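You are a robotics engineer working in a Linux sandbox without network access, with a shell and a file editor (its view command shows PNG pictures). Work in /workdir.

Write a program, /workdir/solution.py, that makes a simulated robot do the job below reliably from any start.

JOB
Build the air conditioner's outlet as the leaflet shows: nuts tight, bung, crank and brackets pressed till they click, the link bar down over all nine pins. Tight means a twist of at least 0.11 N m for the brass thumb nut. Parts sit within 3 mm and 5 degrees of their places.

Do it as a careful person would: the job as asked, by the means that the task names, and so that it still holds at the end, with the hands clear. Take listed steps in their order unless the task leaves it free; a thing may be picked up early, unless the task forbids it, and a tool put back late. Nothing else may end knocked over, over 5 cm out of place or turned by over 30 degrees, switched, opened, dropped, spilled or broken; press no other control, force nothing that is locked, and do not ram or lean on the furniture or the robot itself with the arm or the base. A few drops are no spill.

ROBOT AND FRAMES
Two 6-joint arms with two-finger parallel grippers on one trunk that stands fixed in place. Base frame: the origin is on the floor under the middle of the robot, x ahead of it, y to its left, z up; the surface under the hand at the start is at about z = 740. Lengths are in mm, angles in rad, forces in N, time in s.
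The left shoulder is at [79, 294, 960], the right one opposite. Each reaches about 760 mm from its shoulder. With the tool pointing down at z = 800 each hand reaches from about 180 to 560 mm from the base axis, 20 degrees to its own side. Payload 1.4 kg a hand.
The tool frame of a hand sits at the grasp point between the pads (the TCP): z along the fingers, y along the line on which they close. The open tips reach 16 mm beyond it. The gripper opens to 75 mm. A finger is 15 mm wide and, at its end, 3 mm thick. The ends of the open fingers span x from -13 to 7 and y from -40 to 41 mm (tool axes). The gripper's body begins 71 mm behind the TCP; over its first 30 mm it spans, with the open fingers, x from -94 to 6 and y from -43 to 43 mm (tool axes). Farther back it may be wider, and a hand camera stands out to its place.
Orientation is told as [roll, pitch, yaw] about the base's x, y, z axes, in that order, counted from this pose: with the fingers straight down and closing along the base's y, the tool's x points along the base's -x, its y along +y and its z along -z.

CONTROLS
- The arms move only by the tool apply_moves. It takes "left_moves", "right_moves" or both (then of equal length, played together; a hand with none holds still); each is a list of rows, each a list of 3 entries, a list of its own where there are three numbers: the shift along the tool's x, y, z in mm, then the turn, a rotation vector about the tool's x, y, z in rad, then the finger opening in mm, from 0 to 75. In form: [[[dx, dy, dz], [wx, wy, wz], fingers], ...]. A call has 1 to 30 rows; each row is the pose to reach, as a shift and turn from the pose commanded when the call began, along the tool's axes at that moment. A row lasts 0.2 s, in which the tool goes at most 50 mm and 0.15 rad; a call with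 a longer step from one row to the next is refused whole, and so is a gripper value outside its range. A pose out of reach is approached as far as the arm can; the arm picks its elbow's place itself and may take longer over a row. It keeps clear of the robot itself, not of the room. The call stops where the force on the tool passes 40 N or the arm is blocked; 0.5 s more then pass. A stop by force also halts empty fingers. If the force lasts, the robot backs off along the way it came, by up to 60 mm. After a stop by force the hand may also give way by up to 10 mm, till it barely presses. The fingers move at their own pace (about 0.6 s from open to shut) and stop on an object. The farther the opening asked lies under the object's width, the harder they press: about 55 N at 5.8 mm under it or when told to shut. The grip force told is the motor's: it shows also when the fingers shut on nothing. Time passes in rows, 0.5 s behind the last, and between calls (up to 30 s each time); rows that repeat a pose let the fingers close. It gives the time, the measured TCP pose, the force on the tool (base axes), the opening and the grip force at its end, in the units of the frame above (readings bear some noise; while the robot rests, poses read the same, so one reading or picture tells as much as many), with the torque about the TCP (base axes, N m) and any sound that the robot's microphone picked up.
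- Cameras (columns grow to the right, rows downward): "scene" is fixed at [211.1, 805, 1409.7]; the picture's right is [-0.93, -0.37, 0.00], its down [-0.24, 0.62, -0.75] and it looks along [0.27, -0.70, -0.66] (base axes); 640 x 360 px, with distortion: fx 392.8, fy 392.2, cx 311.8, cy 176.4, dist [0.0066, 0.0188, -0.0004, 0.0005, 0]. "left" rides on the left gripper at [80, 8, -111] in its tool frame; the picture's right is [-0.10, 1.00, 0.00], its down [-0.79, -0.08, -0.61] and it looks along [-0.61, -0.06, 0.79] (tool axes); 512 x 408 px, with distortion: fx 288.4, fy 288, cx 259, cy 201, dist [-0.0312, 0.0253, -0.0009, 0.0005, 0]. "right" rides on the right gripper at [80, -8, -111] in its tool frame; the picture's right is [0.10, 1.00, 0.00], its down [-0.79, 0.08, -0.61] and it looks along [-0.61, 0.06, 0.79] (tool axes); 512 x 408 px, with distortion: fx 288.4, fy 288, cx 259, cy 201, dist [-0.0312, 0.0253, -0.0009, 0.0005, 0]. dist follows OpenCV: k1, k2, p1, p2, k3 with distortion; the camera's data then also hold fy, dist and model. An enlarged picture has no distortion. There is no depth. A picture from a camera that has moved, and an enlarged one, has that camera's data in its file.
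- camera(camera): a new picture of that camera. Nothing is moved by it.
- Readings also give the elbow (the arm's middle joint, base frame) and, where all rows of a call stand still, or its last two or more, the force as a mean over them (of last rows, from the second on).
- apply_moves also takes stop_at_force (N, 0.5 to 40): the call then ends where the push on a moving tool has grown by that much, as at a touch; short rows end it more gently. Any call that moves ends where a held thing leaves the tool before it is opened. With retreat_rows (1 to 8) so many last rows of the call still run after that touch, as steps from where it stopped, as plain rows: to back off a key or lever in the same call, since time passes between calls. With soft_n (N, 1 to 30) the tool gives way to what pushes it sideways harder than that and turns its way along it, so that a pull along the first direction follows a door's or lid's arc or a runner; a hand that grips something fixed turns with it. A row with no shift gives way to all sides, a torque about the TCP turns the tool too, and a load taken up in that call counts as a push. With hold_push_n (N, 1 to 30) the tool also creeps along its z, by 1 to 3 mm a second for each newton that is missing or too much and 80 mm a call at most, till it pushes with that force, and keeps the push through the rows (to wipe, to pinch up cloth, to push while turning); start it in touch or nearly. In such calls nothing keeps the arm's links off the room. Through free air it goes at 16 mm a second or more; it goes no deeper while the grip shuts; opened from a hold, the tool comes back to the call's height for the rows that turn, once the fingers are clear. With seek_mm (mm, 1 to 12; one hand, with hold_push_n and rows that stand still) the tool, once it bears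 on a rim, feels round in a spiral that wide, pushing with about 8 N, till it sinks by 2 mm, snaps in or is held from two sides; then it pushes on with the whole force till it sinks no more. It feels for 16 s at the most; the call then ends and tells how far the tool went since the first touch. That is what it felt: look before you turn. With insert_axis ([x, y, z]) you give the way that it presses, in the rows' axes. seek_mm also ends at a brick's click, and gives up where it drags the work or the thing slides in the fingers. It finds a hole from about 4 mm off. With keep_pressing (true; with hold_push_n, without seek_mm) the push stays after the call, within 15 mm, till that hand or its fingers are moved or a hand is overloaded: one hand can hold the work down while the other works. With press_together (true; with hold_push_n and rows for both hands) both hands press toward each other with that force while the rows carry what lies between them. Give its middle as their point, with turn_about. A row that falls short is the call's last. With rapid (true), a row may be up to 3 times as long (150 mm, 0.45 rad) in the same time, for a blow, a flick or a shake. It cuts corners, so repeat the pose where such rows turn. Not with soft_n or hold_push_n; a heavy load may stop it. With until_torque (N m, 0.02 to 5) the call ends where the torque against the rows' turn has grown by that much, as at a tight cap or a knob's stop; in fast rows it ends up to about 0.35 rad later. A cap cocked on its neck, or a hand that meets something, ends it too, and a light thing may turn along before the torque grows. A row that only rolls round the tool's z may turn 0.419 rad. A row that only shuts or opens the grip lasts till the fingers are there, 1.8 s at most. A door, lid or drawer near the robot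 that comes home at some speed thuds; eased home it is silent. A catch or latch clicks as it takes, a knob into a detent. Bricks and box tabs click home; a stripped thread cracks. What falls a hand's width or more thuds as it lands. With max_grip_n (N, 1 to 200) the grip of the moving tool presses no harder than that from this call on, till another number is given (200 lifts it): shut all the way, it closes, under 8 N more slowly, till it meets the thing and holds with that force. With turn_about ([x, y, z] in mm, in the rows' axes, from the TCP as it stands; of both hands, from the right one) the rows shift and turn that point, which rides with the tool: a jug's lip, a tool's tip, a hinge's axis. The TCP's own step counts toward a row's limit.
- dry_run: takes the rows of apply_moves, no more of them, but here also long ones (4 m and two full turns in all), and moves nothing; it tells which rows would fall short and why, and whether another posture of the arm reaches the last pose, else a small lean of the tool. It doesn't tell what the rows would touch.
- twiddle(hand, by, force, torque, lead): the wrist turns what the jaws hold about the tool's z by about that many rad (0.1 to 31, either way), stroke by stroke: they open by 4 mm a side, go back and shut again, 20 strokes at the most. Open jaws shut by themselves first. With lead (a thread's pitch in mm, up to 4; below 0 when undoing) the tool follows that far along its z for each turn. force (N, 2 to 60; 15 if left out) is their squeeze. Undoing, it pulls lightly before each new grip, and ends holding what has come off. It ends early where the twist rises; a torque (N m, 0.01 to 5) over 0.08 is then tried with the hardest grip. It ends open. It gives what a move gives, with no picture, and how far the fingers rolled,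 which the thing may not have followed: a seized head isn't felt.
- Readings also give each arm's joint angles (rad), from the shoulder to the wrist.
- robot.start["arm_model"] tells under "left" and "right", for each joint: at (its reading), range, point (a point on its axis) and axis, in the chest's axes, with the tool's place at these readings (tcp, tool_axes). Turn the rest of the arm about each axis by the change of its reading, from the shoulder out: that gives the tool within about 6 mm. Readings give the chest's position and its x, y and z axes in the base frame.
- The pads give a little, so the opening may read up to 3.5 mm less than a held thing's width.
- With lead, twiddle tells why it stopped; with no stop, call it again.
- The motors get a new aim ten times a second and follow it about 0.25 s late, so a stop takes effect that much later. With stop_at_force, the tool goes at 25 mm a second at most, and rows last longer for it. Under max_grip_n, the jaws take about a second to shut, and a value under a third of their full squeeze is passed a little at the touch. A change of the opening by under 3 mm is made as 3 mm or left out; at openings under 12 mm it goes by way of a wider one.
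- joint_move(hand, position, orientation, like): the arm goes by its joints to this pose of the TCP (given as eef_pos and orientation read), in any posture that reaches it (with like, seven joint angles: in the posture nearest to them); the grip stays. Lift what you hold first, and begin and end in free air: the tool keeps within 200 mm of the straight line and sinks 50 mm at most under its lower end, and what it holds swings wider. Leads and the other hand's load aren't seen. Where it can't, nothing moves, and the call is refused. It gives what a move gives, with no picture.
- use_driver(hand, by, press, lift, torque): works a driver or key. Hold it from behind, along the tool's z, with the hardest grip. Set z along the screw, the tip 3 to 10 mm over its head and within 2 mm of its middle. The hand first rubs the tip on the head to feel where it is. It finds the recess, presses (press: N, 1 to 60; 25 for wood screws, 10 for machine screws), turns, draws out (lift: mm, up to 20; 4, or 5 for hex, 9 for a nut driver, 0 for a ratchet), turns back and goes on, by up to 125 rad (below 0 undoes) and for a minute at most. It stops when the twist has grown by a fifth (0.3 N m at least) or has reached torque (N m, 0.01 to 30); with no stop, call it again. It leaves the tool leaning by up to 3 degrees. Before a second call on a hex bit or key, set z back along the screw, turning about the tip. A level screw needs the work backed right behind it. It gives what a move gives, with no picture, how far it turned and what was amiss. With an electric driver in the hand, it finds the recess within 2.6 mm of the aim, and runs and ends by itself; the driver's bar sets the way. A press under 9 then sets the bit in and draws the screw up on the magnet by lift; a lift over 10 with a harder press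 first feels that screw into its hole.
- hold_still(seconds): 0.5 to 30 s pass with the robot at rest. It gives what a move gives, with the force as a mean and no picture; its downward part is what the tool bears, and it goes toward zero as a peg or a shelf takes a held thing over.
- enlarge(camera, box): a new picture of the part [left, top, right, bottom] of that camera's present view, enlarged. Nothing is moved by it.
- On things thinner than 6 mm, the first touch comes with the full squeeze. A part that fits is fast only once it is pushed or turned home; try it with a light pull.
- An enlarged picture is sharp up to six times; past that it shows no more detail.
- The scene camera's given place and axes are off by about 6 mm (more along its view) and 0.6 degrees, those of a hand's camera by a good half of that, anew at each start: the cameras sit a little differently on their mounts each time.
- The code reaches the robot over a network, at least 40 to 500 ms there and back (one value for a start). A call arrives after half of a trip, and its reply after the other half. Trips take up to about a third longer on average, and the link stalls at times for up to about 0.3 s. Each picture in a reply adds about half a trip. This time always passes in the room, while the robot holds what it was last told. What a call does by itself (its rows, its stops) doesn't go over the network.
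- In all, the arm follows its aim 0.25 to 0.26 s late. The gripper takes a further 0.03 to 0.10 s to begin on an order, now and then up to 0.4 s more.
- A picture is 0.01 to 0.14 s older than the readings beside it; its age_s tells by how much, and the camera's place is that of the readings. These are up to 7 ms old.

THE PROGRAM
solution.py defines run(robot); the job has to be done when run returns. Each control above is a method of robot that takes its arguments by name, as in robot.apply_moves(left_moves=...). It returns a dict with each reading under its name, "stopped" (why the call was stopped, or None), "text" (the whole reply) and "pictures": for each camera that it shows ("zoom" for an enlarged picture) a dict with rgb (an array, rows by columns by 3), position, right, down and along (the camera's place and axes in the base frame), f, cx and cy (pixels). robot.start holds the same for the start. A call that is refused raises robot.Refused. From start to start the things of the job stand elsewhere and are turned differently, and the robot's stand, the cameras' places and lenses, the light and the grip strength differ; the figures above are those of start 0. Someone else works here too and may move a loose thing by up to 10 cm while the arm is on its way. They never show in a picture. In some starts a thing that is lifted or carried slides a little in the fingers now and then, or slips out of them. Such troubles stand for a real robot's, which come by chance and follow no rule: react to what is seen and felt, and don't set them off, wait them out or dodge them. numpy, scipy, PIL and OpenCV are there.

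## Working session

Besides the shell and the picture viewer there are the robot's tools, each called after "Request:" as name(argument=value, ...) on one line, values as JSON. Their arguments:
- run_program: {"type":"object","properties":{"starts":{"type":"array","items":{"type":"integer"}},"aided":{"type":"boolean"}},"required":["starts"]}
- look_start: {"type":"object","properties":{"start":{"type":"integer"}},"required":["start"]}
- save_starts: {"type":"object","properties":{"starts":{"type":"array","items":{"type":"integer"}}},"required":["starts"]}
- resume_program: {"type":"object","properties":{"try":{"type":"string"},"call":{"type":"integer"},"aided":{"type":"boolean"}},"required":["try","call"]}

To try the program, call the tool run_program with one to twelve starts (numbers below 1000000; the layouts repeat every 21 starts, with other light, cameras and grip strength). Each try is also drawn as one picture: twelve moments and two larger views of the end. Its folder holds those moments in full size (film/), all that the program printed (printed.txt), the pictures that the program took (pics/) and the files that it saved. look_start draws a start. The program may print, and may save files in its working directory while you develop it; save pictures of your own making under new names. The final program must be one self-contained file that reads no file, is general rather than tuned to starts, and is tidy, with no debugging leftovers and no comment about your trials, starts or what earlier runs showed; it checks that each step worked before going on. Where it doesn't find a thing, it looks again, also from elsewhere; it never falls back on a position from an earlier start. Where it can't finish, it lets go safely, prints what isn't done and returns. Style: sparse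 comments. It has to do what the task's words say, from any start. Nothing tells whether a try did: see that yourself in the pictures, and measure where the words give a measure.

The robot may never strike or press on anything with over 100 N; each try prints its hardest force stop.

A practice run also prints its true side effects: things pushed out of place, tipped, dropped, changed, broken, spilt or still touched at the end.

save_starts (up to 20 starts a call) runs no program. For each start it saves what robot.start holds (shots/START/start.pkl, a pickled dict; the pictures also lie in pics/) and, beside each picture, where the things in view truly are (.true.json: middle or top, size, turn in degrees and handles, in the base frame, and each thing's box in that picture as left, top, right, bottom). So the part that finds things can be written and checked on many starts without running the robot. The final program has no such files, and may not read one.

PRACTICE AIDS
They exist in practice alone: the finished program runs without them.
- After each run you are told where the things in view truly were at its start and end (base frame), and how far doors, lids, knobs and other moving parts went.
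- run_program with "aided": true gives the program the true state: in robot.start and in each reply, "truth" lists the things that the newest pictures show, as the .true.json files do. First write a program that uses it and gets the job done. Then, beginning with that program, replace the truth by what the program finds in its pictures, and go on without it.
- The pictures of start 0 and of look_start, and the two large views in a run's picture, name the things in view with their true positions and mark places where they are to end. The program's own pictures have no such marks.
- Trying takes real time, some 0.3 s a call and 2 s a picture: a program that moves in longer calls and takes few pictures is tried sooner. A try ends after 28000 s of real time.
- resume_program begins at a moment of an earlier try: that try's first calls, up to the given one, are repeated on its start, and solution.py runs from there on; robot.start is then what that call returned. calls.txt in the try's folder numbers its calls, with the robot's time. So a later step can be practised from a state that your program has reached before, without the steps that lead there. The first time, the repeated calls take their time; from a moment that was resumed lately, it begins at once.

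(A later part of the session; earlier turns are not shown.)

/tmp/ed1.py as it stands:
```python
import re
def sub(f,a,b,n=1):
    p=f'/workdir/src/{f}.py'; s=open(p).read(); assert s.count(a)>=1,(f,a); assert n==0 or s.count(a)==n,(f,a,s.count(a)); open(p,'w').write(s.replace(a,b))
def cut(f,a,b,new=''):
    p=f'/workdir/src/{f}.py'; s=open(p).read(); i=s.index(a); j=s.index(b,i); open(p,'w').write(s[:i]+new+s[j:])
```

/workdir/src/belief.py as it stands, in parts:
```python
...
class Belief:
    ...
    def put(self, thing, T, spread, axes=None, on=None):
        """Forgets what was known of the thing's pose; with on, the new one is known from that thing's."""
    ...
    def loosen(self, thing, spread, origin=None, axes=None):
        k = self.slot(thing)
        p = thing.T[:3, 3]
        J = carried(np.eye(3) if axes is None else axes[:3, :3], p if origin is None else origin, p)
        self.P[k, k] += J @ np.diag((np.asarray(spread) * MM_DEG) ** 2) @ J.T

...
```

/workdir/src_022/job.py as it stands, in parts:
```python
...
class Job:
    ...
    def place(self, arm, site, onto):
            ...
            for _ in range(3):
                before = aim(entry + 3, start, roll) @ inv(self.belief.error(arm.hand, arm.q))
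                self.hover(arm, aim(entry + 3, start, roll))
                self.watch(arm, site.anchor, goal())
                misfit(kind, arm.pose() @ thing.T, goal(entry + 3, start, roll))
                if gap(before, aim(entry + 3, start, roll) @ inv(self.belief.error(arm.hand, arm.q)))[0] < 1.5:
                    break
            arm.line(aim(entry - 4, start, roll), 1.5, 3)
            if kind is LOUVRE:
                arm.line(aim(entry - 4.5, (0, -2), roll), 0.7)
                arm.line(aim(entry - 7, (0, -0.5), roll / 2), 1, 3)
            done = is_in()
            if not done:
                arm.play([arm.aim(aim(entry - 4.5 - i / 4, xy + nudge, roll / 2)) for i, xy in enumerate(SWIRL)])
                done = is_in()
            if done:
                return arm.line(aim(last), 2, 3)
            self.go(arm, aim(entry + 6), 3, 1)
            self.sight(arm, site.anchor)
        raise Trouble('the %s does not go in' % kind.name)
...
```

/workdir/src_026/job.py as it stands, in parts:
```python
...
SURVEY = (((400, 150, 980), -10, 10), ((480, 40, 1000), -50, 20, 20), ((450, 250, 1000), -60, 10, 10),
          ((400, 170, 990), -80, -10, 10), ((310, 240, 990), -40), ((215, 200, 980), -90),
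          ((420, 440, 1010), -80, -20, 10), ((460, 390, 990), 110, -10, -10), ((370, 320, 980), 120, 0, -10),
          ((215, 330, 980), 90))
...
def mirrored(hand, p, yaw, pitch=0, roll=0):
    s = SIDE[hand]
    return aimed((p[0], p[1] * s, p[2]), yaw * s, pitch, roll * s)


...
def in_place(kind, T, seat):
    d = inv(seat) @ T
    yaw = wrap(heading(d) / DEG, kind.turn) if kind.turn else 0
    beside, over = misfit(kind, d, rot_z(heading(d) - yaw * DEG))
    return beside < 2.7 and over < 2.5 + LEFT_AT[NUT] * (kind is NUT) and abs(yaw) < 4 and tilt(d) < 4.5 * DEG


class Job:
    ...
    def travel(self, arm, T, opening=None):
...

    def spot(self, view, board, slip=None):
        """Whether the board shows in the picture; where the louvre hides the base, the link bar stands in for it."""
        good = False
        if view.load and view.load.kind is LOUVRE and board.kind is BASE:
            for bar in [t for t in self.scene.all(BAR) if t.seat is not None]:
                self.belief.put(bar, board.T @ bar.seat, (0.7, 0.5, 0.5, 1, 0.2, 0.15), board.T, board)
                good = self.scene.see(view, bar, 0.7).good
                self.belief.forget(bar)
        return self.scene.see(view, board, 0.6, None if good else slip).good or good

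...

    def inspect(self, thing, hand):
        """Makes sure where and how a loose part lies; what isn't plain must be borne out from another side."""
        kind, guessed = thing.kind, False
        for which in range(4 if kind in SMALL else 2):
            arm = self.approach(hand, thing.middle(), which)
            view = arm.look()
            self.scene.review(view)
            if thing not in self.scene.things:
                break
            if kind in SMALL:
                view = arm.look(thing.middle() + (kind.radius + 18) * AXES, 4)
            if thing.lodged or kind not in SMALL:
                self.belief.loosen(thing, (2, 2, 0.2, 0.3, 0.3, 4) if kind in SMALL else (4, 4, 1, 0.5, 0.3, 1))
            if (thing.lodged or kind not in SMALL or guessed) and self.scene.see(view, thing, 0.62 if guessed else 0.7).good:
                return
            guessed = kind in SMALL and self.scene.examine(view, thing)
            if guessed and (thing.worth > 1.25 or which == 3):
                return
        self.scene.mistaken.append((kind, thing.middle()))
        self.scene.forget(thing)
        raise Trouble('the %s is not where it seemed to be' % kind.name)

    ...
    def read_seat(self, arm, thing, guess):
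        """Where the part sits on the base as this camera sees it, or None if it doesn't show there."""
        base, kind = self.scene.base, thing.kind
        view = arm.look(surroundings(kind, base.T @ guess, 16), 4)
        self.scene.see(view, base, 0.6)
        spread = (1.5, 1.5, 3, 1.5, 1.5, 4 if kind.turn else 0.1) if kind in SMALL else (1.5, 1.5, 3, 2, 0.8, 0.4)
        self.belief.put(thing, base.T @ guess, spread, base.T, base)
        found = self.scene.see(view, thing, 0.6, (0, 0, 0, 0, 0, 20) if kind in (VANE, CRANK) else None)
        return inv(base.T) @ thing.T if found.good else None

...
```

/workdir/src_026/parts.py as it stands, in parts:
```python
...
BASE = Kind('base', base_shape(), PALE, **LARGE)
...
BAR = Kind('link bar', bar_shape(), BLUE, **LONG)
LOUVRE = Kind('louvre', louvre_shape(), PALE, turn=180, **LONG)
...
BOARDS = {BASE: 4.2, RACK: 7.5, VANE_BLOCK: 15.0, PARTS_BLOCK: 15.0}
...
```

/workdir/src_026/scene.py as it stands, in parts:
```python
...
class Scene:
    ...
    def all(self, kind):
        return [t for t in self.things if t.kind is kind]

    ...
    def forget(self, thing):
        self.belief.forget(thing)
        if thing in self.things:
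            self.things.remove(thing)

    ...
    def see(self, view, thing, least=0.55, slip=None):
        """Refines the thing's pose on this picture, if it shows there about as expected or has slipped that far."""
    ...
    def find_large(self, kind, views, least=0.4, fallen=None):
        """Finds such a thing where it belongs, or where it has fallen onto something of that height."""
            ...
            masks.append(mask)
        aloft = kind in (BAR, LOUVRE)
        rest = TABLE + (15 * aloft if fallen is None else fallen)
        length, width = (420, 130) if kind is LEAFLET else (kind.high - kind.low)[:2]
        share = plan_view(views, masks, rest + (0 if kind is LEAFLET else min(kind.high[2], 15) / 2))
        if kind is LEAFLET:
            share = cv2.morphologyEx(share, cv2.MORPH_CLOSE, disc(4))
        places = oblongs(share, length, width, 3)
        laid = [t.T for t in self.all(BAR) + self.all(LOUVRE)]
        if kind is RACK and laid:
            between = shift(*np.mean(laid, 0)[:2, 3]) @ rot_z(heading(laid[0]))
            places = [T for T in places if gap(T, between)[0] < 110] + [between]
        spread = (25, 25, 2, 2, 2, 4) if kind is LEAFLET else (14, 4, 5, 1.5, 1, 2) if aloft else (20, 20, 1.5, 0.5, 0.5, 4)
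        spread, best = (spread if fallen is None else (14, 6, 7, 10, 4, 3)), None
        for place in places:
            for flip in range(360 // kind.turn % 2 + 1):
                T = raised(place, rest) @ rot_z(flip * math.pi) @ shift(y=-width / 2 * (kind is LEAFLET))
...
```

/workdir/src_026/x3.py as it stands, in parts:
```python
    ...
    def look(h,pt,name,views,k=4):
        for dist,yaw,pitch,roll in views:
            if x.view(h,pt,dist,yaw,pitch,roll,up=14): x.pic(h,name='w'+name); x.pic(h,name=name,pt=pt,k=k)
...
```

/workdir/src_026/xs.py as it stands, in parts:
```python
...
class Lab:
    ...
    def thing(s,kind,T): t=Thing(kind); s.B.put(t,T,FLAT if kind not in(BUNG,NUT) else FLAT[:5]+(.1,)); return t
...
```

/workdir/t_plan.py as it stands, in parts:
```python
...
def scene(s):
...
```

```bash
cd /workdir; cat src/plan.py
```

```text
# ---------------------------------------------------------------- room for the gripper

def skin(rings, step):
    """Points on the sides of a solid."""
    pts = []
    for a, b in zip(rings, rings[1:]):
        for t in np.linspace(0, 1, int(np.linalg.norm(b - a, axis=1).max() / step) + 2):
            ring = a + (b - a) * t
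            for p, q in zip(ring, np.roll(ring, -1, 0)):
                pts += list(np.linspace(p, q, int(np.linalg.norm(q - p) / step) + 1, endpoint=False))
    return np.array(pts)


def gripper_cloud():
    """Points on the shut gripper, the side that each opens to, and the grade of berth that it needs."""
    groups = [(skin(s, (4, 7, 12)[i % 3]), 1 - 2 * (i // 3), i % 3) for i, s in enumerate(finger_solids(0))]
    bulk = [block(-96, 8, -46, 46, -92, -52), block(-96, 8, -1, 1, -53, -52), block(-75, -13, -30, 30, -195, -92),
            [level(oblong(62, 86, -22, 22), -103), level(oblong(66, 98, -22, 22), -122), level(oblong(40, 80, -22, 22), -150)],
            block(0, 60, -8, 8, -128, -116)]
    groups += [(skin(s, 15), 0, 2) for s in bulk]
    return (np.vstack([g[0] for g in groups]).astype(np.float32),
            *(np.concatenate([np.full(len(g[0]), g[k]) for g in groups]) for k in (1, 2)))


CLOUD, CLOUD_SIDE, CLOUD_GRADE = gripper_cloud()
BERTHS = ((1, 0.8), (3, 2.5), (6, 7), (14, 22), (26, 28))


class Relief:
    """The height of what stands at each place, grown by each berth (sideways, upwards)."""

    def __init__(self, things, low=(-100, -760), high=(1020, 820), floor=TABLE, extra=None):
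        self.low = vec(*low)
        self.height = np.full(tuple(np.subtract(high, low)), floor, np.float32)
        for shape, T, grow in things:
            for rings, (normals, offsets) in zip(shape.solids, shape.hulls):
                normals = normals @ T[:3, :3].T
                self.add(apply(T, np.vstack(rings)), normals, offsets + normals @ T[:3, 3], grow)
            if shape.well is not None:
                cv2.fillConvexPoly(self.height, np.int32((apply(T, shape.well)[:, :2] - self.low)[:, ::-1] * 16), TABLE + 4, shift=4)
        if extra is not None:
            self.height = np.maximum(self.height, extra(self))
        grown, maps, last = self.height, [], 0
        for aside, above in BERTHS:
            grown, last = cv2.dilate(grown, disc(aside - last)), aside
            maps.append(grown + above)
        self.maps = np.array(maps)

    def add(self, corners, normals, offsets, grow):
        at = np.clip(np.floor(corners[:, :2].min(0) - self.low - grow - 1), 0, None).astype(int)
        to = np.clip(np.ceil(corners[:, :2].max(0) - self.low + grow + 2), 0, None).astype(int)
        part = self.height[at[0]:to[0], at[1]:to[1]]
        if part.size:
            mask = np.zeros(part.shape, np.uint8)
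            cv2.fillConvexPoly(mask, cv2.convexHull(np.int32((corners[:, :2] - self.low - at)[:, ::-1] * 16)), 1, shift=4)
            top, roofs = np.full(part.shape, -1e4, np.float32), normals[:, 2] > 0.3
            planes = (offsets[roofs] - (np.argwhere(mask) + self.low + at) @ normals[roofs, :2].T) / normals[roofs, 2]
            top[mask > 0] = planes.min(1, initial=corners[:, 2].max())
            np.maximum(part, cv2.dilate(top, disc(grow)), part)

    def cells(self, pts):
        i = np.clip((pts[..., :2] - (self.low - 0.5).astype(np.float32)).astype(np.int32), 0, np.array(self.height.shape) - 1)
        return i[..., 0], i[..., 1]

    def over(self, pts, grade):
        """How far the lowest of the points lies over its berth."""
        return (pts[..., 2] - self.maps[(grade,) + self.cells(pts)]).min(-1)

    def room(self, Ts, openings, more=0, least=0):
        """The same for the gripper at each of the tool poses."""
        out = np.zeros(len(Ts))
        grade = np.clip(CLOUD_GRADE + more, least, len(BERTHS) - 1)
        for i in range(0, len(Ts), 500):
            T = Ts[i:i + 500].astype(np.float32)
            half = (np.broadcast_to(openings, len(Ts))[i:i + 500, None, None] * CLOUD_SIDE[:, None] / 2).astype(np.float32)
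            out[i:i + 500] = self.over(CLOUD @ T[:, :3, :3].transpose(0, 2, 1) + T[:, None, :3, 3] + half * T[:, None, :3, 1], grade)
        return out


# ---------------------------------------------------------------- grips

ALL_ROUND = range(0, 180, 15)
STANDING, LYING = np.eye(4), rot_y(math.pi / 2)
PADS = (((0, 0, 8.5), 0.0), ((1, 0, 12.5), 0.3), ((3, 0, 14), 0.8))
# Where a part can be held: the point between the pads, about how wide it is there,
# the headings of the closing line in the given axes, and a cost.
HOLDS = {
    BUNG: [((0, 0, 13.5), 17, STANDING, [90], 0), ((0, 0, 15), 17, STANDING, [90], 0.3)],
    NUT: [((0, 0, 9.8), 19.8, STANDING, [90], 0)],
    MOTOR: [((0, 0, z), 28.2, STANDING, range(60, 121, 10), c) for z, c in ((11, 0), (15.5, 0.6))] +
           [((0, 0, 27.5), 5, STANDING, ALL_ROUND, 2)],
    CRANK: [((0, 0, z), 13, STANDING, (0, 30, 60, 84, 96, 120, 150), 0) for z in (13, 17, 21, 29)] + [((0, 0, 17.5), 35, LYING, [0], 2)] +
           [((x, 7.55, 32), 28.1, STANDING, [90], 1.2 + abs(x) / 3) for x in (-1, 0, 1)],
    BRACKET: [((x, 0, z), 30, STANDING, [90], abs(x) / 5) for x in (-2, 0, 2) for z in (19, 28)] +
             [((0, y, z), 11.8, STANDING, [0], c) for y, z, c in ((0, 18, 0), (10, 28, 0.5), (-10, 28, 0.5))] +
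             [((x, y * s, z), w, LYING, [90 + a * s for a in angles], 2) for x in (-1.5, 1.5) for s in (1, -1)
              for y, z, w, angles in ((0, 22.6, 38.5, (30, 40)), (2.6, 18.2, 41.5, (53, 63)), (7, 17.5, 35, (90,)))],
    VANE: [((0, y, z), 2.5, STANDING, [0], abs(y) / 30) for y, z in ((2, 46), (-3, 42), (-8, 40), (-13, 38), (-18, 35), (11, 42), (15, 36))] +
          [((0, 17, z), 4.4, STANDING, ALL_ROUND, 7) for z in (60, 62.3)] +
          [((0, -1.7, z), 46.2, STANDING, [90], 1.5) for z in (25, 35)] + [((0, 0, 4.5), 7.8, STANDING, range(0, 180, 30), 3)],
    BAR: [((x, 0, z), w, STANDING, [a], c + abs(x) / 45) for x in (-111.5, -31.5, 48.5)
          for z, w, a, c in ((6, 13.9, 90, 0), (9, 23.4, 0, 0.6), (10, 23.4, 0, 1))],
    LOUVRE: [((x, 0, 1), 42, STANDING, [90], abs(x) / 40) for x in range(-100, 101, 5)],
    BASE: [((x, RAIL_Y, 11), 22, STANDING, [90], abs(x) / 100) for x in range(-165, 100, 40)] +
          [((x, 61.8, 15), 3.2, STANDING, [90], 0.5 + abs(x) / 100) for x in range(-165, 100, 40)] +
          [((x, y, 11), 18, STANDING, [0], 2.5) for x, y in SOCKETS]}
SPARES = (14.0, 9.0, 6.0, 4.5)
NUT_OPENING = 29.0
# How far over its seat a part may be when the fingers open.
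LEFT_AT = {BUNG: -1.5, MOTOR: 1.5, NUT: 5.0, CRANK: -1.0, VANE: 1.0, BAR: 1.0, BRACKET: -1.5, LOUVRE: 1.0}


class Grips:
    """Every way to hold a kind of part, as tool poses in the part's axes."""

    def __init__(self, kind):
        self.kind, self._clear = kind, {}
        rows = []
        for centre, nominal, axes, headings, cost in HOLDS[kind]:
            pts = kind.shape.points[np.linalg.norm(kind.shape.points - centre, axis=1) < 130]
            for yaw in [a - 90 + flip for a in headings for flip in (0, 180)[:2 if kind.turn == 360 else 1]]:
                for pitch in sorted({*range(-180, 180, 10), -135, -45, 45, 55, 65, 135}) if kind in SMALL else range(-50, 51, 5):
                    for pad, extra in PADS:
                        G = pose(centre) @ axes @ aimed((0, 0, 0), yaw, pitch) @ pose(-vec(*pad))
                        local = apply(inv(G), pts)
                        near = local[np.abs(local[:, 1]) < nominal / 2 + 25]
                        low, high = self.shut(near)
                        if abs(high - low - nominal) < 1.2:
                            extra += 1.5 * any(abs(np.ptp(self.shut(near - 2 * way)) - nominal) > 1.2 for way in (UP, -G[2, :3]))
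                            G = G @ shift(y=(low + high) / 2)
                            span = 2 * np.abs(local[:, 1] - (low + high) / 2).max()
                            rows.append((G, high - low, span, apply(G, pad), cost + extra))
        self.G, self.width, self.span, self.centre, self.cost = map(np.array, zip(*rows))

    @staticmethod
    def shut(pts):
        """Where the two pads meet these points, if they do so well inside their rims and nothing else is met."""
        x, y, z = pts.T
        depth = (-54, -33, -11.4, 16)
        rim = np.minimum(np.minimum(16 - z, 7 - x), (x - np.interp(z, depth, (-96, -49, -26, -5.5))) * 0.8)
        pad = (rim > 1.2) & (z > -11)
        if not pad.any():
            return 0, 0
        low, high = y[pad].min(), y[pad].max()
        out = np.maximum(low - y, y - high)
        met = (rim > -0.6) & (z > -95) & (out > np.interp(z, (-50, -49, -33, -11.4), (-99, 3, 2, 0.5)))
        return (0, 0) if met.any() else (low, high)

    def clear(self, T):
        """For each grip, the width that the fingers must open past to come down over the part at T; inf if none will do."""
        key = tuple(np.round(T[2, :3], 2))
        if key not in self._clear:
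            R = pose(R=T[:3, :3])
            Ts, clear = R @ self.G, np.full(len(self.G), np.inf)
            own = Relief([(self.kind.shape, R, 0)], (-240, -240), (240, 240), -1000)
            for widths in (self.width, self.span):
                k = np.flatnonzero((Ts[:, 2, 2] < -0.3) & (np.abs(Ts[:, 2, 1]) < 0.45) & (clear == np.inf) & (widths < 62))
                k = k[own.room(Ts[k], widths[k] + SPARES[2]) > 0]
                clear[k] = widths[k]
            self._clear[key] = clear
        return self._clear[key]


def upright(kind, T):
    """A round part's pose, spun so that its x leans up as far as it can."""
    return T @ rot_z(math.atan2(T[2, 1], T[2, 0])) if kind.turn == 0 and abs(T[2, 2]) < 0.95 else T


def likenesses(kind):
    return [rot_z(a * DEG) for a in range(0, 360, kind.turn or 15)]


Site = collections.namedtuple('Site', 'T anchor entry cost')
Leg = collections.namedtuple('Leg', 'hand G width centre site onto cost first_clear last_clear index')


class Planner:
    """Finds grips, places to change the grip at, and ways through the air."""

    def __init__(self, scene):
        self.scene, self.belief, self.grips, self.shunned = scene, scene.belief, functools.lru_cache(Grips), []
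        feet = Shape([rod(64, 800, 1400, root(hand)[:2]) for hand in SIDE], step=500)
        self.body = Relief([(BEAM, np.eye(4), 0), (feet, np.eye(4), 0)], high=(200, 820), floor=0)

    def relief(self, but=None):
        things = [(BEAM, np.eye(4), 0)]
        for t in sorted(self.scene.standing(but), key=lambda t: t.kind not in BOARDS):
            known = t.seat is not None or t in self.belief.things
            things.append((t.kind.shape, t.T, 8 if t.kind is LEAFLET else 0 if known else 4))
        return Relief(things, extra=self.strange)

    def spread(self, relief, grid):
        """A map on the scene's coarse grid, brought to the relief's."""
        M = np.array([[CELL, 0, GRID_Y[0] - relief.low[1]], [0, CELL, GRID_X[0] - relief.low[0]]])
        return cv2.warpAffine(grid.astype(np.uint8), M, relief.height.shape[::-1]) > 0

    def strange(self, relief):
        """Things that are no part of the job are given a hand's width."""
        return TABLE + np.float32(45) * self.spread(relief, self.scene.strange)

    def postures(self, hand, Ts):
        x = self.belief.x[self.belief.part(hand)]
        return joints(hand, inv(about(root(hand), x[Belief.ROOT])) @ Ts) - x[:6]

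    def reach(self, hand, Ts, rise=45):
        return np.minimum(slack(self.postures(hand, Ts)), slack(self.postures(hand, raised(Ts, rise))))

    def allowed(self, hand, Ts, openings):
        """Whether the robot, which goes by its own readings, takes these poses to be clear of its body."""
        ok = Ts[:, 0, 3] > 340
        k = np.flatnonzero(~ok)
        if len(k):
            read = np.array([forward(hand, q) for q in self.postures(hand, Ts[k])])
            ok[k] = self.body.room(read, np.broadcast_to(openings, len(Ts))[k], least=2) > 0
        return ok

    def price(self, relief, hand, Ts, widths, clears, weight=1.0):
        """What it costs to hold something with each of these tool poses; inf where it can't be done."""
        ease = self.reach(hand, Ts)
        cost = weight * (np.arccos(np.clip(-Ts[:, 2, 2], -1, 1)) / 0.75) ** 2 + np.interp(ease, (0.045, 0.1, 0.17), (2.3, 0.6, 0))
        cost[ease < 0.045] = np.inf
        for openings, more, fine in ((clears + SPARES[3], 0, np.inf), (widths, 0, np.inf), (clears + SPARES[2], 0, 1.0),
                                     (clears + SPARES[0], 0, 0.5), (clears + SPARES[1], 1, 0.7)):
            k = np.flatnonzero(cost < np.inf)
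            cost[k[relief.room(Ts[k], openings[k], more) < 0]] += fine
        k = np.flatnonzero(cost < np.inf)
        cost[k[~self.allowed(hand, Ts[k], clears[k] + SPARES[0])]] = np.inf
        return cost

    def prices(self, relief, kind, T, only=None, weight=1.0):
        """For each hand and grip, the price with the part at T and which likeness of it has that."""
        grips, like = self.grips(kind), np.array(likenesses(kind))
        cost = np.full((len(SIDE), len(grips.G), len(like)), np.inf)
        clears = np.array([grips.clear(T @ S) for S in like]).T
        for h, hand in enumerate(SIDE):
            g, s = np.nonzero((clears < np.inf) & (True if only is None else only[h][:, None]))
            if len(g) and shoulder_distance(hand, T[:3, 3]) < 800:
                cost[h, g, s] = self.price(relief, hand, T @ like[s] @ grips.G[g], grips.width[g], clears[g, s], weight)
        return cost.min(2), cost.argmin(2)

    def possible(self, arm, T):
        """Whether the tool can go there with what it holds."""
        return self.reach(arm.hand, T[None], 20)[0] > 0.005 and self.relief().room(T[None], arm.grip_width)[0] > -3.5

    def opening(self, thing, T, clear):
        """How wide the fingers may open around the part with the tool at T."""
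        relief = self.relief(thing)
        return min(clear + next((s for s in SPARES if relief.room(T[None], clear + s)[0] > 0), SPARES[-1]), 75)

    def way(self, arm, goal, opening):
        """Postures that lead up, across and down to the goal."""
        relief, hand, widest = self.relief(), arm.hand, max(opening, arm.width)

        def room(Ts):
            over = relief.room(Ts, widest, 4)
            if arm.held:
                load = apply(arm.held.T, arm.held.kind.shape.points[::5])
                over = np.minimum(over, relief.over(load @ Ts[:, :3, :3].transpose(0, 2, 1) + Ts[:, None, :3, 3], 4))
            return over

        def within(q):
            return np.clip(q, Q_LOW + 0.035, Q_HIGH - 0.035)

        ends = np.array([arm.pose(), goal])
        up, down = ([within(joints(hand, arm.aim(raised(T, rise)))) for rise in np.linspace(0, need, math.ceil(need / 25) + 1)]
                    for T, need in zip(ends, np.clip(-room(ends), 0, 150)))
        best = None
        for back, out in ((0, 0), (0.1, 0), (0, 0.25), (0.2, 0), (0.1, 0.45), (0.35, 0), (0.3, 0.45), (0.5, 0)):
            across = within(np.linspace(up[-1], down[-1], 24) - vec(0, back, out, -out / 2, 0, 0))
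< truncated lines 272-285 >
....7), ((60, 0, 200), 1.8 - wide))
                for yaw in range(-180, 180, 20) for pitch in range(-20, 61, 10)]
        Ts, cost = map(np.array, zip(*rows))
        q = self.postures(hand, Ts)
        cost += 0.25 * np.abs(q[:, 5]) + 8 * np.maximum(0.2 - slack(q), 0)
        ok = slack(q) > 0.08
        ok[ok] = relief.room(Ts[ok], 75, 3) > 0
        ok[ok] = self.allowed(hand, Ts[ok], 85)
        rays = Ts[:, :3, :3] @ eye + Ts[:, :3, 3] - p
        cost += 2 * (relief.over(p + rays[:, None] * np.linspace(0.2, 1, 25)[:, None], 3) < -22)
        chosen = []
        for i in np.flatnonzero(ok)[np.argsort(cost[ok])]:
            chosen += [i] * all(unit(rays[i]) @ unit(rays[j]) < 0.92 for j in chosen)
        return list(Ts[chosen[:4]])

    def pull(self, thing, moves):
        """The hand, the pose of its shut fingertips on the thing, and the first of the moves that they can make with it."""
        relief, without, middle = self.relief(), self.relief(thing), thing.middle()
        tips = CLOUD[(CLOUD[:, 2] > 10) & (CLOUD_GRADE == 0)]
        turns = [aimed((0, 0, 0), yaw, pitch, roll) for yaw in range(-180, 180, 15)
                 for pitch in (-30, -15, 0, 15, 30, 40, 48, 55) for roll in (0, -25, 25, -40, 40, -52, 52)]
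        turns = np.array([pose(-min(apply(R, tips), key=lambda p: p[2])) @ R for R in turns if tilt(R) < 62 * DEG])
        options = []
        for aside in level(np.vstack([(0, 0), circle(0.42 * thing.kind.radius, 8)]), 0):
            cells = relief.cells(middle + aside + level(circle(2, 6), 0))
            top = relief.height[cells]
            if np.ptp(top) < 1.5 and (top > without.height[cells] + 2).all():
                Ts = shift(*(middle + aside)[:2], top.max() + 1.5) @ turns
                for hand in SIDE:
                    cost = self.price(relief, hand, Ts, np.zeros(len(Ts)), np.full(len(Ts), -SPARES[3]))
                    options += [(cost[i], hand, Ts[i], aside) for i in np.argsort(cost)[:20] if cost[i] < np.inf]
        for move in moves:
            def askew(aside):
                return np.linalg.norm(aside - unit(move) * max(aside @ unit(move), 0)) / 8

            for _, hand, T, _ in sorted(options, key=lambda o: o[0] + askew(o[3])):
                Ts = np.array([pose(move * share) @ T for share in (0.25, 0.5, 0.75, 1)])
                if self.reach(hand, Ts).min() > 0.03 and without.room(Ts, 0).min() > 0:
                    return hand, T, move

    def grippable(self, thing, T):
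        return self.prices(self.relief(thing), thing.kind, upright(thing.kind, T))[0].min() < np.inf

    def shifts(self, thing):
        """Moves over free ground that bring a part to where it is easier to grip, the best first."""
        relief, kind, options = self.relief(thing), thing.kind, []
        pts = apply(thing.T, kind.shape.points[::3])
        pts = pts[pts[:, 2] > pts[:, 2].min() + 3.5]
        for move in level(np.vstack([circle(far, 12) for far in (25, 50, 80)]), 0):
            p = thing.middle() + move
            if relief.over(np.vstack([pts + move * share for share in (0.4, 0.6, 0.8, 1)]), 0) > 0 and self.scene.inside(p) > 35:
                cost = self.prices(relief, kind, pose(move) @ upright(kind, thing.T))[0]
                far = shoulder_distance(nearest_hand(p), p)
                if cost.min() < np.inf or 580 < far < shoulder_distance(nearest_hand(p), p - move) - 15:
                    ease = np.log1p(np.isfinite(cost).sum()) - min(cost.min(), 20)
                    options.append((np.linalg.norm(move) / 60 + far / 150 - ease, move))
        return [move for _, move in sorted(options, key=lambda o: o[0])]

    @contextlib.contextmanager
    def drawn_in(self, far):
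        """The scene as it would be with the base that much nearer, and the rack pushed along by it."""
        scene = self.scene
        with self.belief.trial():
            scene.base.T = shift(-far) @ scene.base.T
            for rack in scene.all(RACK):
                push = max(RACK.high[1] + BASE.high[1] - abs(apply(inv(scene.base.T), rack.middle())[1]), 0)
                for thing in [rack] + scene.loose(BAR) + scene.loose(LOUVRE):
                    thing.T = shift(-push * (far > 0)) @ thing.T
            yield

    def shortfall(self, thing, goal, margin=0, dearest=np.inf):
        """By how much the base lies too far away for the part to be put in its place."""
        for far in range(0, 150, 6):
            with self.drawn_in(far - margin):
                if thing.kind not in SMALL and self.grippable(thing, thing.T):
                    leg = self.leg(thing, goal)
                    served = leg and leg.cost < dearest
                else:
                    served = self.grippable(thing, raised(self.world(goal), LEFT_AT[thing.kind]))
            if served:
                return far
        return 0

    def late_shortfall(self, spare):
        """The same for the long parts, which ask most of the arms' reach; up to spare mm are given for an easier grip."""
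        scene, things, far = self.scene, self.scene.things, [0]
        for i, task in enumerate(TASKS):
            if task.kind not in SMALL:
                fitted = [Thing(t.kind, seat=t.seat) for t in TASKS[:i]]
                scene.things = [t for t in things if all(t.kind is not f.kind for f in fitted)] + fitted
                for thing in scene.loose(task.kind):
                    goal = Site(task.seat, scene.base, task.entry, 0)
                    far += [self.shortfall(thing, goal, 6), spare and min(self.shortfall(thing, goal, 6, 8), spare)]
        scene.things = things
        return max(far)

    def haul(self, far):
        """The hand and the grip with which the base is best slid that much nearer."""
        base, grips = self.scene.base, self.grips(BASE)
        cost = grips.cost
        for share in (0, 1):
            with self.drawn_in(share * far):
                cost = cost + self.prices(self.relief(base), BASE, base.T)[0]
        h, g = np.unravel_index(cost.argmin(), cost.shape)
        return (list(SIDE)[h], grips.G[g], grips.width[g]) if cost[h, g] < np.inf else None

    def stroke(self, nut, centre):
        """The hand, pitch, pad point and the two yaws of the longest clockwise stroke about centre."""
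        relief, yaws, best = self.relief(nut), np.arange(-360, 360, 5), (0, None)
        for hand in [h for h in SIDE if shoulder_distance(h, centre) < 760]:
            for pitch in range(0, 51, 5):
                for pad, extra in PADS:
                    Ts = np.array([aimed(centre, yaw, pitch) @ pose(-vec(*pad)) for yaw in yaws[:72]])
                    ok = self.reach(hand, Ts, 25) > 0.07
                    ok[ok] = relief.room(Ts[ok], NUT_OPENING) > 0
                    edges = np.flatnonzero(np.diff(np.concatenate([[0], ok, ok, [0]]))).reshape(-1, 2)
                    for first, end in edges:
                        worth = min(yaws[end - 1] - yaws[first], 180) - 1.5 * pitch - 30 * extra + 200
                        if worth > best[0] and end - first > 5:
                            middle, half = (yaws[end - 1] + yaws[first]) / 2, min(yaws[end - 1] - yaws[first], 180) / 2
                            best = worth, (hand, pitch, vec(*pad), middle + half, middle - half)
        return best[1]

    def clearings(self, relief, radius):
        """Flat, free spots before each arm and between them."""
        height = relief.height
        edge = cv2.dilate(height, disc(1)) > cv2.erode(height, disc(1)) + 0.3
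        inland = cv2.erode(self.scene.table().astype(np.uint8), disc(36 / CELL)) > 0
        fit_for = self.spread(relief, self.scene.bare & inland) & (height == TABLE)
        for thing in self.scene.things:
            if thing.kind in BOARDS:
                fit_for |= np.abs(height - thing.T[2, 3] - BOARDS[thing.kind]) < 0.4
                for x, y, r, _ in HOLLOWS.get(thing.kind, ()):
                    i, j = relief.cells(apply(thing.T, (x, y, 0)))
                    edge[i - r:i + r, j - r:j + r] = True
        free = cv2.distanceTransform((fit_for & ~edge).astype(np.uint8), cv2.DIST_L2, 3)
        away = cv2.distanceTransform((height < TABLE + 24).astype(np.uint8), cv2.DIST_L2, 3)
        cells = np.argwhere((free > radius)[::4, ::4]) * 4
        worth = np.minimum(free, radius + 15)[tuple(cells.T)] + 0.5 * np.minimum(away, 110)[tuple(cells.T)]
        spots = []
        for wish in [(x, y * s) for x, y in ((330, 300), (450, 300), (330, 70), (450, 70)) for s in (1, -1)] * bool(len(cells)):
            i, j = cells[(worth - 0.4 * np.linalg.norm(cells + relief.low - wish, axis=1)).argmax()]
            spot = vec(*(relief.low + (i, j)), height[i, j])
            spots += [spot] * all(np.linalg.norm(spot - s) > 40 for s in spots)
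        return spots

    def sites(self, relief, kind, T, spare_seats):
        """Where a part that lies at T could be set down to be taken anew."""
        sites = []
        yaws = [rot_z(a * DEG) for a in range(0, 360, 30)]
        if kind is VANE:
            holes = [(b, shift(x, y, 5)) for b in self.scene.all(VANE_BLOCK) for x, y in VANE_NESTS]
            for anchor, at in holes + [(self.scene.base, seat) for seat in spare_seats]:
                sites += [Site(at @ yaw, anchor, 10, 0.5) for yaw in yaws]
        if kind is BRACKET:
            sites += [Site(shift(115, y, 4.7) @ rot_z(math.pi / 2), b, 10.3, 0.3) for b in self.scene.all(PARTS_BLOCK) for y in (-25, 25)]
        rests = kind.rests[:{CRANK: 3, BRACKET: 2, MOTOR: 1, BUNG: 2, NUT: 2, VANE: 3}.get(kind, 0)]
        if not kind.turn:
            # A round part that is let go a little aslant rights itself.
            rests = rests + [kind.set_down(rot_y(10 * DEG))]
        level = pose(R=upright(kind, T)[:3, :3])
        if kind in SMALL and level[2, 2] < 0.7 and all(np.linalg.norm(level[2, :3] - r[2, :3]) > 0.15 for r in rests):
            rests = rests + [kind.set_down(level)]
        for spot in self.clearings(relief, 0.6 * kind.radius + 4) if rests else ():
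            for rest in rests:
                stands = rest[2, 2] > 0.99
                fee = ({VANE: 9, BRACKET: 2} if stands else {BUNG: 3, NUT: 3, VANE: 3}).get(kind, 0.5)
                sites += [Site(pose(spot) @ yaw @ rest, None, 0, fee)
                          for yaw in yaws[:(kind.turn // 30 or 1) if stands else None]]
        pts = kind.shape.points[::3]
        return [s for s in sites for p in [apply(self.world(s), pts)]
                if relief.over(p[p[:, 2] > p[:, 2].min() + s.entry + 3.5], 1) > 0]

    def home(self, thing):
        """The site at which the part lies now."""
        board = next((t for t, inside in self.scene.beneath(thing.middle()) if inside > 0), None)
        if board is None or board.kind is RACK:
            return Site(thing.T, None, 0, 0)
        depth = TABLE + BOARDS[board.kind] - apply(thing.T, thing.kind.shape.corners)[:, 2].min()
        return Site(inv(board.T) @ thing.T, board, depth * (depth > 5 and thing.T[2, 2] > 0.98), 0)

    def refuges(self, arm, leg, home, spare_seats):
        """Legs to where the held part can be left the way up that it was; the best hole first, if that is better than any flat place."""
        thing, relief, was = arm.held, self.relief(), self.world(home)
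        kind, options = thing.kind, []
        home = home._replace(cost=9 * (kind is VANE and not home.entry and was[2, 2] > 0.9) - 0.5)
        for site in [home] + self.sites(relief, kind, was, spare_seats):
            T = self.world(site)
            ontos = np.array([S for S in likenesses(kind) if (T @ S)[2, :3] @ was[2, :3] > 0.95])
            if len(ontos):
                widths = np.full(len(ontos), leg.width)
                cost = self.price(relief, arm.hand, T @ ontos @ inv(thing.T), widths, widths - leg.width + leg.first_clear)
                cost += site.cost + shoulder_distance(nearest_hand(T[:3, 3]), T[:3, 3]) / 100
                options.append(leg._replace(site=site, onto=ontos[cost.argmin()], cost=min(cost.min(), 50 + site.cost), last_clear=leg.first_clear))
        options = sorted((o for o in options if o.cost < 40 or o.site is home), key=lambda o: o.cost)
        return options[:1] + [o for o in options[1:] if not o.site.entry][:1]

    @staticmethod
    def world(site):
        return site.T if site.anchor is None else site.anchor.T @ site.T

    def shun(self, leg):
        """A grip that has failed, and those much like it, cost more from now on."""
        self.shunned.append(leg.index)

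    def leg(self, thing, goal, spare_seats=(), detours=True, give=0.0):
        """The first pick and place of the cheapest way to bring the part to the goal.

        With give, the fingertips may come to rest on what lies around the part, that much short of their grip."""
        kind, relief = thing.kind, self.relief(thing)
        grips, like = self.grips(kind), likenesses(kind)
        now, end = upright(kind, thing.T), self.world(goal)
        relief.maps[0] -= give
        first, first_like = self.prices(relief, kind, now)
        relief.maps[0] += give
        last, last_like = self.prices(relief, kind, raised(end, LEFT_AT[kind]), weight=4.0 if kind in CLICKING else 2.0)
        last += 2 * grips.cost * (kind in CLICKING)
        carry = grips.cost + 2.5 + np.zeros((len(SIDE), 1))
        for h, g in self.shunned:
            carry[h] += 0.8 * (np.abs(grips.G - grips.G[g])[:, :3, :3].max((1, 2)) < 0.1)
        total, sites, there = [first + carry + last], [goal], [last_like]
        if total[0].min() > 9 and detours and first.min() < np.inf and last.min() < np.inf:
            between = self.sites(relief, kind, now, spare_seats)
            for only in (np.isfinite(first) | np.isfinite(last), None):
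                if between and min(t.min() for t in total) > (9 if only is not None else 18):
                    cost, which = map(np.array, zip(*[self.prices(relief, kind, self.world(s), only) for s in between]))
                    fee = np.array([s.cost + sum(gap(self.world(s), T)[0] for T in (now, end)) / 700 for s in between])[:, None, None]
                    onward = (cost + carry + last).min((1, 2), keepdims=True) + fee
                    for _ in range(2 * (only is None)):
                        onward = np.minimum(onward, (cost + carry + (cost + onward).min(0)).min((1, 2), keepdims=True) + fee)
                    total, sites, there = total + list(first + carry + cost + onward), sites + between, there + list(which)
        s, h, g = np.unravel_index(np.argmin(total), np.shape(total))
        if total[s][h, g] == np.inf:
            return None
        S, onto = inv(thing.T) @ now @ like[first_like[h, g]], like[there[s][h, g]]
        return Leg(list(SIDE)[h], S @ grips.G[g], grips.width[g], apply(S, grips.centre[g]), sites[s], onto @ inv(S),
                   total[s][h, g], grips.clear(thing.T @ S)[g], grips.clear(self.world(sites[s]) @ onto)[g], (h, g))
```

```bash
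cd /workdir; for r in runs/02[456]_start*; do echo "$r: $(grep -h 'measure louvre' $r/out.txt | sed 's/.*measure louvre//; s/ray.*//' | tr '\n' '|' | sed 's/  */ /g' | cut -c1-220)"; done | grep '\['; ls runs/026_start42 | grep -v '^v[0-9]' | head -20
```

```text
runs/024_start21:  [ 0. -39.6 29.7] [ -0.2 0. 179.9] | [ 0.2 -39. 28.3] [ 1.3 -0.1 -179.9] |
runs/024_start30:  [ -0. -39.1 30. ] [0.1 0.3 0.1] | [ 0. -38.5 27.7] [1.3 0. 0.1] |
runs/024_start34:  [ 0.1 -39.1 28.9] [ -0. 0.1 180. ] |
runs/024_start36:  [ 0.6 -39. 28.7] [ 0.4 -0.1 180. ] |
runs/024_start39:  [ 0. -39.2 30. ] [ -0.2 0.2 180. ] | [ 0.4 -38.9 28.6] [ 1.6 -0. -179.9] |
runs/025_start10:  [ -0. -37.2 29.5] [ -0. -0.2 -180. ] | [ -0.5 -39.1 28.9] [ 1.1 0. 180. ] | [ 0. -39.2 29.4] [ -0.1 -0. 179.6] | [ -0.2 -39. 28.4] [ 1.6 -0. 179.9] |
runs/025_start11:  [ -0.3 -38.6 28.5] [ 0.6 0.1 -179.9] |
runs/025_start14:  [ -0. -39.1 29.5] [ -0.2 0.1 -179.9] | [ 0.6 -38.7 28.5] [ 0.7 -0. -180. ] |
runs/025_start19:  [ 0. -39.5 30.1] [ -0.2 0.1 179.9] | [ 0.3 -38.8 28.5] [ 1.2 -0. -179.9] |
runs/025_start4:  [ 0.1 -39.5 28.4] [-1. -0.1 0.2] |
runs/026_start42:  [ -0. -39.1 29.6] [ -0.1 -0. -179.9] | [ 0.5 -38.8 29.1] [ 1. -0.2 -180. ] | [ -0. -42.2 29.4] [ -0.3 -0.1 -179.4] | [ -0.3 -38.2 27.1] [ 1.9 0. -179.9] |
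runs/026_start46:  [ 0.2 -35.7 28.7] [ 0.3 0.1 -0. ] | [ 0. -39.8 29.9] [ 0.2 0.2 -0. ] | [ -0.4 -39.9 32. ] [1.5 0.1 0. ] | [ 0. -39.2 29.8] [ 0. 0.2 -0. ] | [ 0.4 -38.8 28.1] [-1.2 -0.2 0.3] |
runs/026_start47:  [ -0. -44.7 29. ] [ -0.4 0.1 179.9] | [ 1.1 -39.2 28.7] [ 0.3 -0.1 180. ] |
runs/026_start49:  [ -0.2 -38.6 36. ] [ -1.8 0.6 -180. ] | None |
runs/026_start51:  [ 0. -39.2 30.9] [ 0.2 0.4 -0. ] | [ -0.2 -38.1 27.2] [1.8 0.1 0. ] |
runs/026_start54:  [ 0. -39.2 29.4] [ -0.1 0.2 179.9] | [ 0.5 -38.9 28.6] [ 1.1 -0.1 180. ] | [ 0. -39.4 29.6] [ -0.2 0.3 179.9] | [ 0.6 -39.1 28.6] [ 1.1 -0. 180. ] |
runs/026_start57:  [ 0. -40.3 28.8] [ -0.2 -0. -179.9] |
runs/026_start59:  [ 0. -39.5 29.8] [ -0.2 -0.1 179.9] | [ 1. -39.3 29. ] [ 0.4 -0.1 180. ] |
calls.txt
film
film.png
fits.pkl
out.txt
pics
printed.txt
solution.py
```

```bash
cd /workdir; python - <<'E'
exec(open('/tmp/ed1.py').read())
sub('job','''    return beside < 2.7 and over''','''    if kind is LOUVRE:
        # Once it is down between the brackets' prongs, it can be off only lengthwise.
        return abs(d[0, 3]) < 2.7 and beside < 8 and over < 7
    return beside < 2.7 and over''')
cut('job','    def spot(self','    def inspect(self','''    def spot(self, view, board, slip=None, but=None):
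        """Whether the board shows in the picture; where the louvre hides the base, the link bar stands in for it."""
        good = False
        if board.kind is BASE and any(t.held or t.seat is not None for t in self.scene.all(LOUVRE)):
            for bar in [t for t in self.scene.all(BAR) if t.seat is not None and t is not but]:
                self.belief.put(bar, board.T @ bar.seat, (0.7, 0.5, 0.5, 1, 0.2, 0.15), board.T, board)
                good = self.scene.see(view, bar, 0.7).good
                self.belief.forget(bar)
        return self.scene.see(view, board, 0.6, None if good else slip).good or good

    def sight(self, arm, board):
        """Makes sure of where the base or a block lies; says whether it shows from here, about where it was."""
        self.belief.loosen(board, (1.5, 1.5, 0, 0, 0, 0.5))
        if self.spot(arm.look(), board, (8, 8, 0, 0, 0, 3)):
            return True
        for view in SURVEY[:4]:
            self.travel(arm, mirrored(arm.hand, *view))
            view = arm.look()
            if self.scene.see(view, board, 0.8, (8, 8, 0, 0, 0, 3)).good:
                break
            if self.scene.find_large(board.kind, [view], 0.6) and self.scene.see(view, board, 0.65).good:
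                break
        return False

''')
sub('job','''        self.scene.see(view, base, 0.6)
        spread''','''        self.spot(view, base, but=thing)
        spread''')
sub('scene','''        laid = [t.T''','''        if kind in BOARDS and thing.T is not None:
            places = [T for T in places if np.linalg.norm((T - thing.T)[:2, 3]) < 140]
        laid = [t.T''')
E
grep -n "def oblongs" -A18 src/scene.py | tail -5; ./lg.sh 026_start49 'FIT louvre' 60 '  v[0-9]* held\|misfit' | tail -42
```

```text
57-    return [shift(GRID_X[i], GRID_Y[j]) @ rot_z(yaws[which[i, j]]) for i, j in peaks]
58-
59-
60-def level_pivot(kind, T):
61-    return pose(kind.middle, T[:3, :3].T)
2153 c1171 v434 see base 0.89/7 s0 [-0.1 -0.1 0.1 -0. -0. -0. ] BAD
2153 c1171 at [-0.1 -0. 6.1] [0.2 0. 0.1] F [-1. 0.9 0.6]
2155 c1172 placed F [0.8 0.7 2.9]
2155 c1172 release w 40.8
2158 c1175 v435 see base 0.92/6 s0 [ 0.5 0. 0.1 0. -0. 0.1] BAD
2168 c1178 v436 see base 0.80/20 s0 [ 1. -2. 0.1 0. -0. -0.7] 
2180 c1180 v437 see base 0.91/64 s0 [ 0.4 1.2 -0.4 0. 0. -0.3] 
2180 c1181 v438 see base 0.91/63 s0 [ 0. 0. 0. 0. -0. -0.] 
2180 c1181 v438 see louvre 0.63/142 s11 [0.2 0.1 9.2 0.9 1.8 0.1] 
2180 c1181 measure louvre [ -0.2 -38.6 36. ] [ -1.8 0.6 -180. ] ray [ 4.5 -8.4 3. ] base [797.2 11.9] -98.0
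2195 c1185 v439 see base 0.79/99 s9 [ 4.3 -1. 4. -0.2 -0.4 0.2] 
2195 c1186 v440 see base 0.75/102 s2 [-0.3 0.2 -0.5 0. 0. -0. ] 
2195 c1186 v440 see louvre 0.57/173 s9 [0.4 0.1 8.9 0.4 0.6 0. ] BAD
2195 c1186 measure louvre None ray [-2.1 -9.5 2.4] base [799.2 11.5] -97.9
2208 c1189 v441 see base 0.42/97 s3 [-3.2 -1.2 -0.6 0. 0.1 -0.5] BAD
2278 c1197 PRINT again: the louvre does not sit in its place
2307 c1200 v446 see base 0.84/59 s3 [-2.1 0.4 0.3 -0. -0.1 -0.2] 
2307 c1200 v446 see louvre 0.66/130 s1 [ 0.4 0.1 -0.3 0.4 0.6 -0.1] BAD
2324 c1204 v447 see base 0.68/112 s2 [-0.2 -0.4 -0.2 -0.2 0.1 0.3] BAD
2324 c1204 v447 see louvre 0.56/169 s2 [-1.7 -1.9 1.1 1.3 -0.2 -1.4] BAD
2324 c1204 forget louvre [758.9 17.4 776. ] y82 t2
2324 c1204 PRINT again: the louvre is not where it seemed to be
2324 c1204 search louvre
2330 c1207 v448 see base 0.70/166 s1 [ 0.4 -0.5 0.6 -0.2 -0. 0.2] BAD
2344 c1210 v449 see base 0.39/163 s0 [-0.1 0.5 0.5 0.1 -0.1 0. ] BAD
2416 c1251 thing base [796.4 12. 740. ] y-98 t0 w0.61
2416 c1251 thing vane block [500.3 238.8 740.2] y-0 t0 w0.78
2416 c1251 thing parts block [ 498.9 -349.5 740.2] y-0 t0 w0.93
2416 c1251 thing leaflet [742.2 80.6 744.7] y-98 t1 w0.94
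2416 c1251 thing vane [796.2 -83.9 745.1] y-99 t0 w1.42
2416 c1251 thing vane [829.2 153.7 745.1] y-99 t0 w1.40
2416 c1251 thing vane [807.7 -4.8 745. ] y-98 t0 w1.36
2416 c1251 thing vane [823.7 114.8 745.1] y-98 t0 w1.11
2416 c1251 thing vane [818.2 74.8 745.1] y-98 t0 w1.39
2416 c1251 thing vane [835.3 193.3 745. ] y-98 t0 w1.18
2416 c1251 thing vane [802. -44.2 745. ] y-98 t1 w1.28
2416 c1251 thing vane [812.5 35.9 745.1] y-98 t0 w1.38
2416 c1251 thing motor [ 788.4 -146.1 744.3] y-98 t0 w1.39
2416 c1251 thing bracket [ 731.5 -175.9 746.1] y-98 t1 w1.46
2416 c1251 thing bracket [784.7 210.7 745.6] y-98 t0 w1.46
2416 c1251 thing nut [ 791. -120.6 764. ] y-98 t0 w1.46
2416 c1251 thing nut [ 783.8 -172.1 764.5] y-98 t0 w1.52
```

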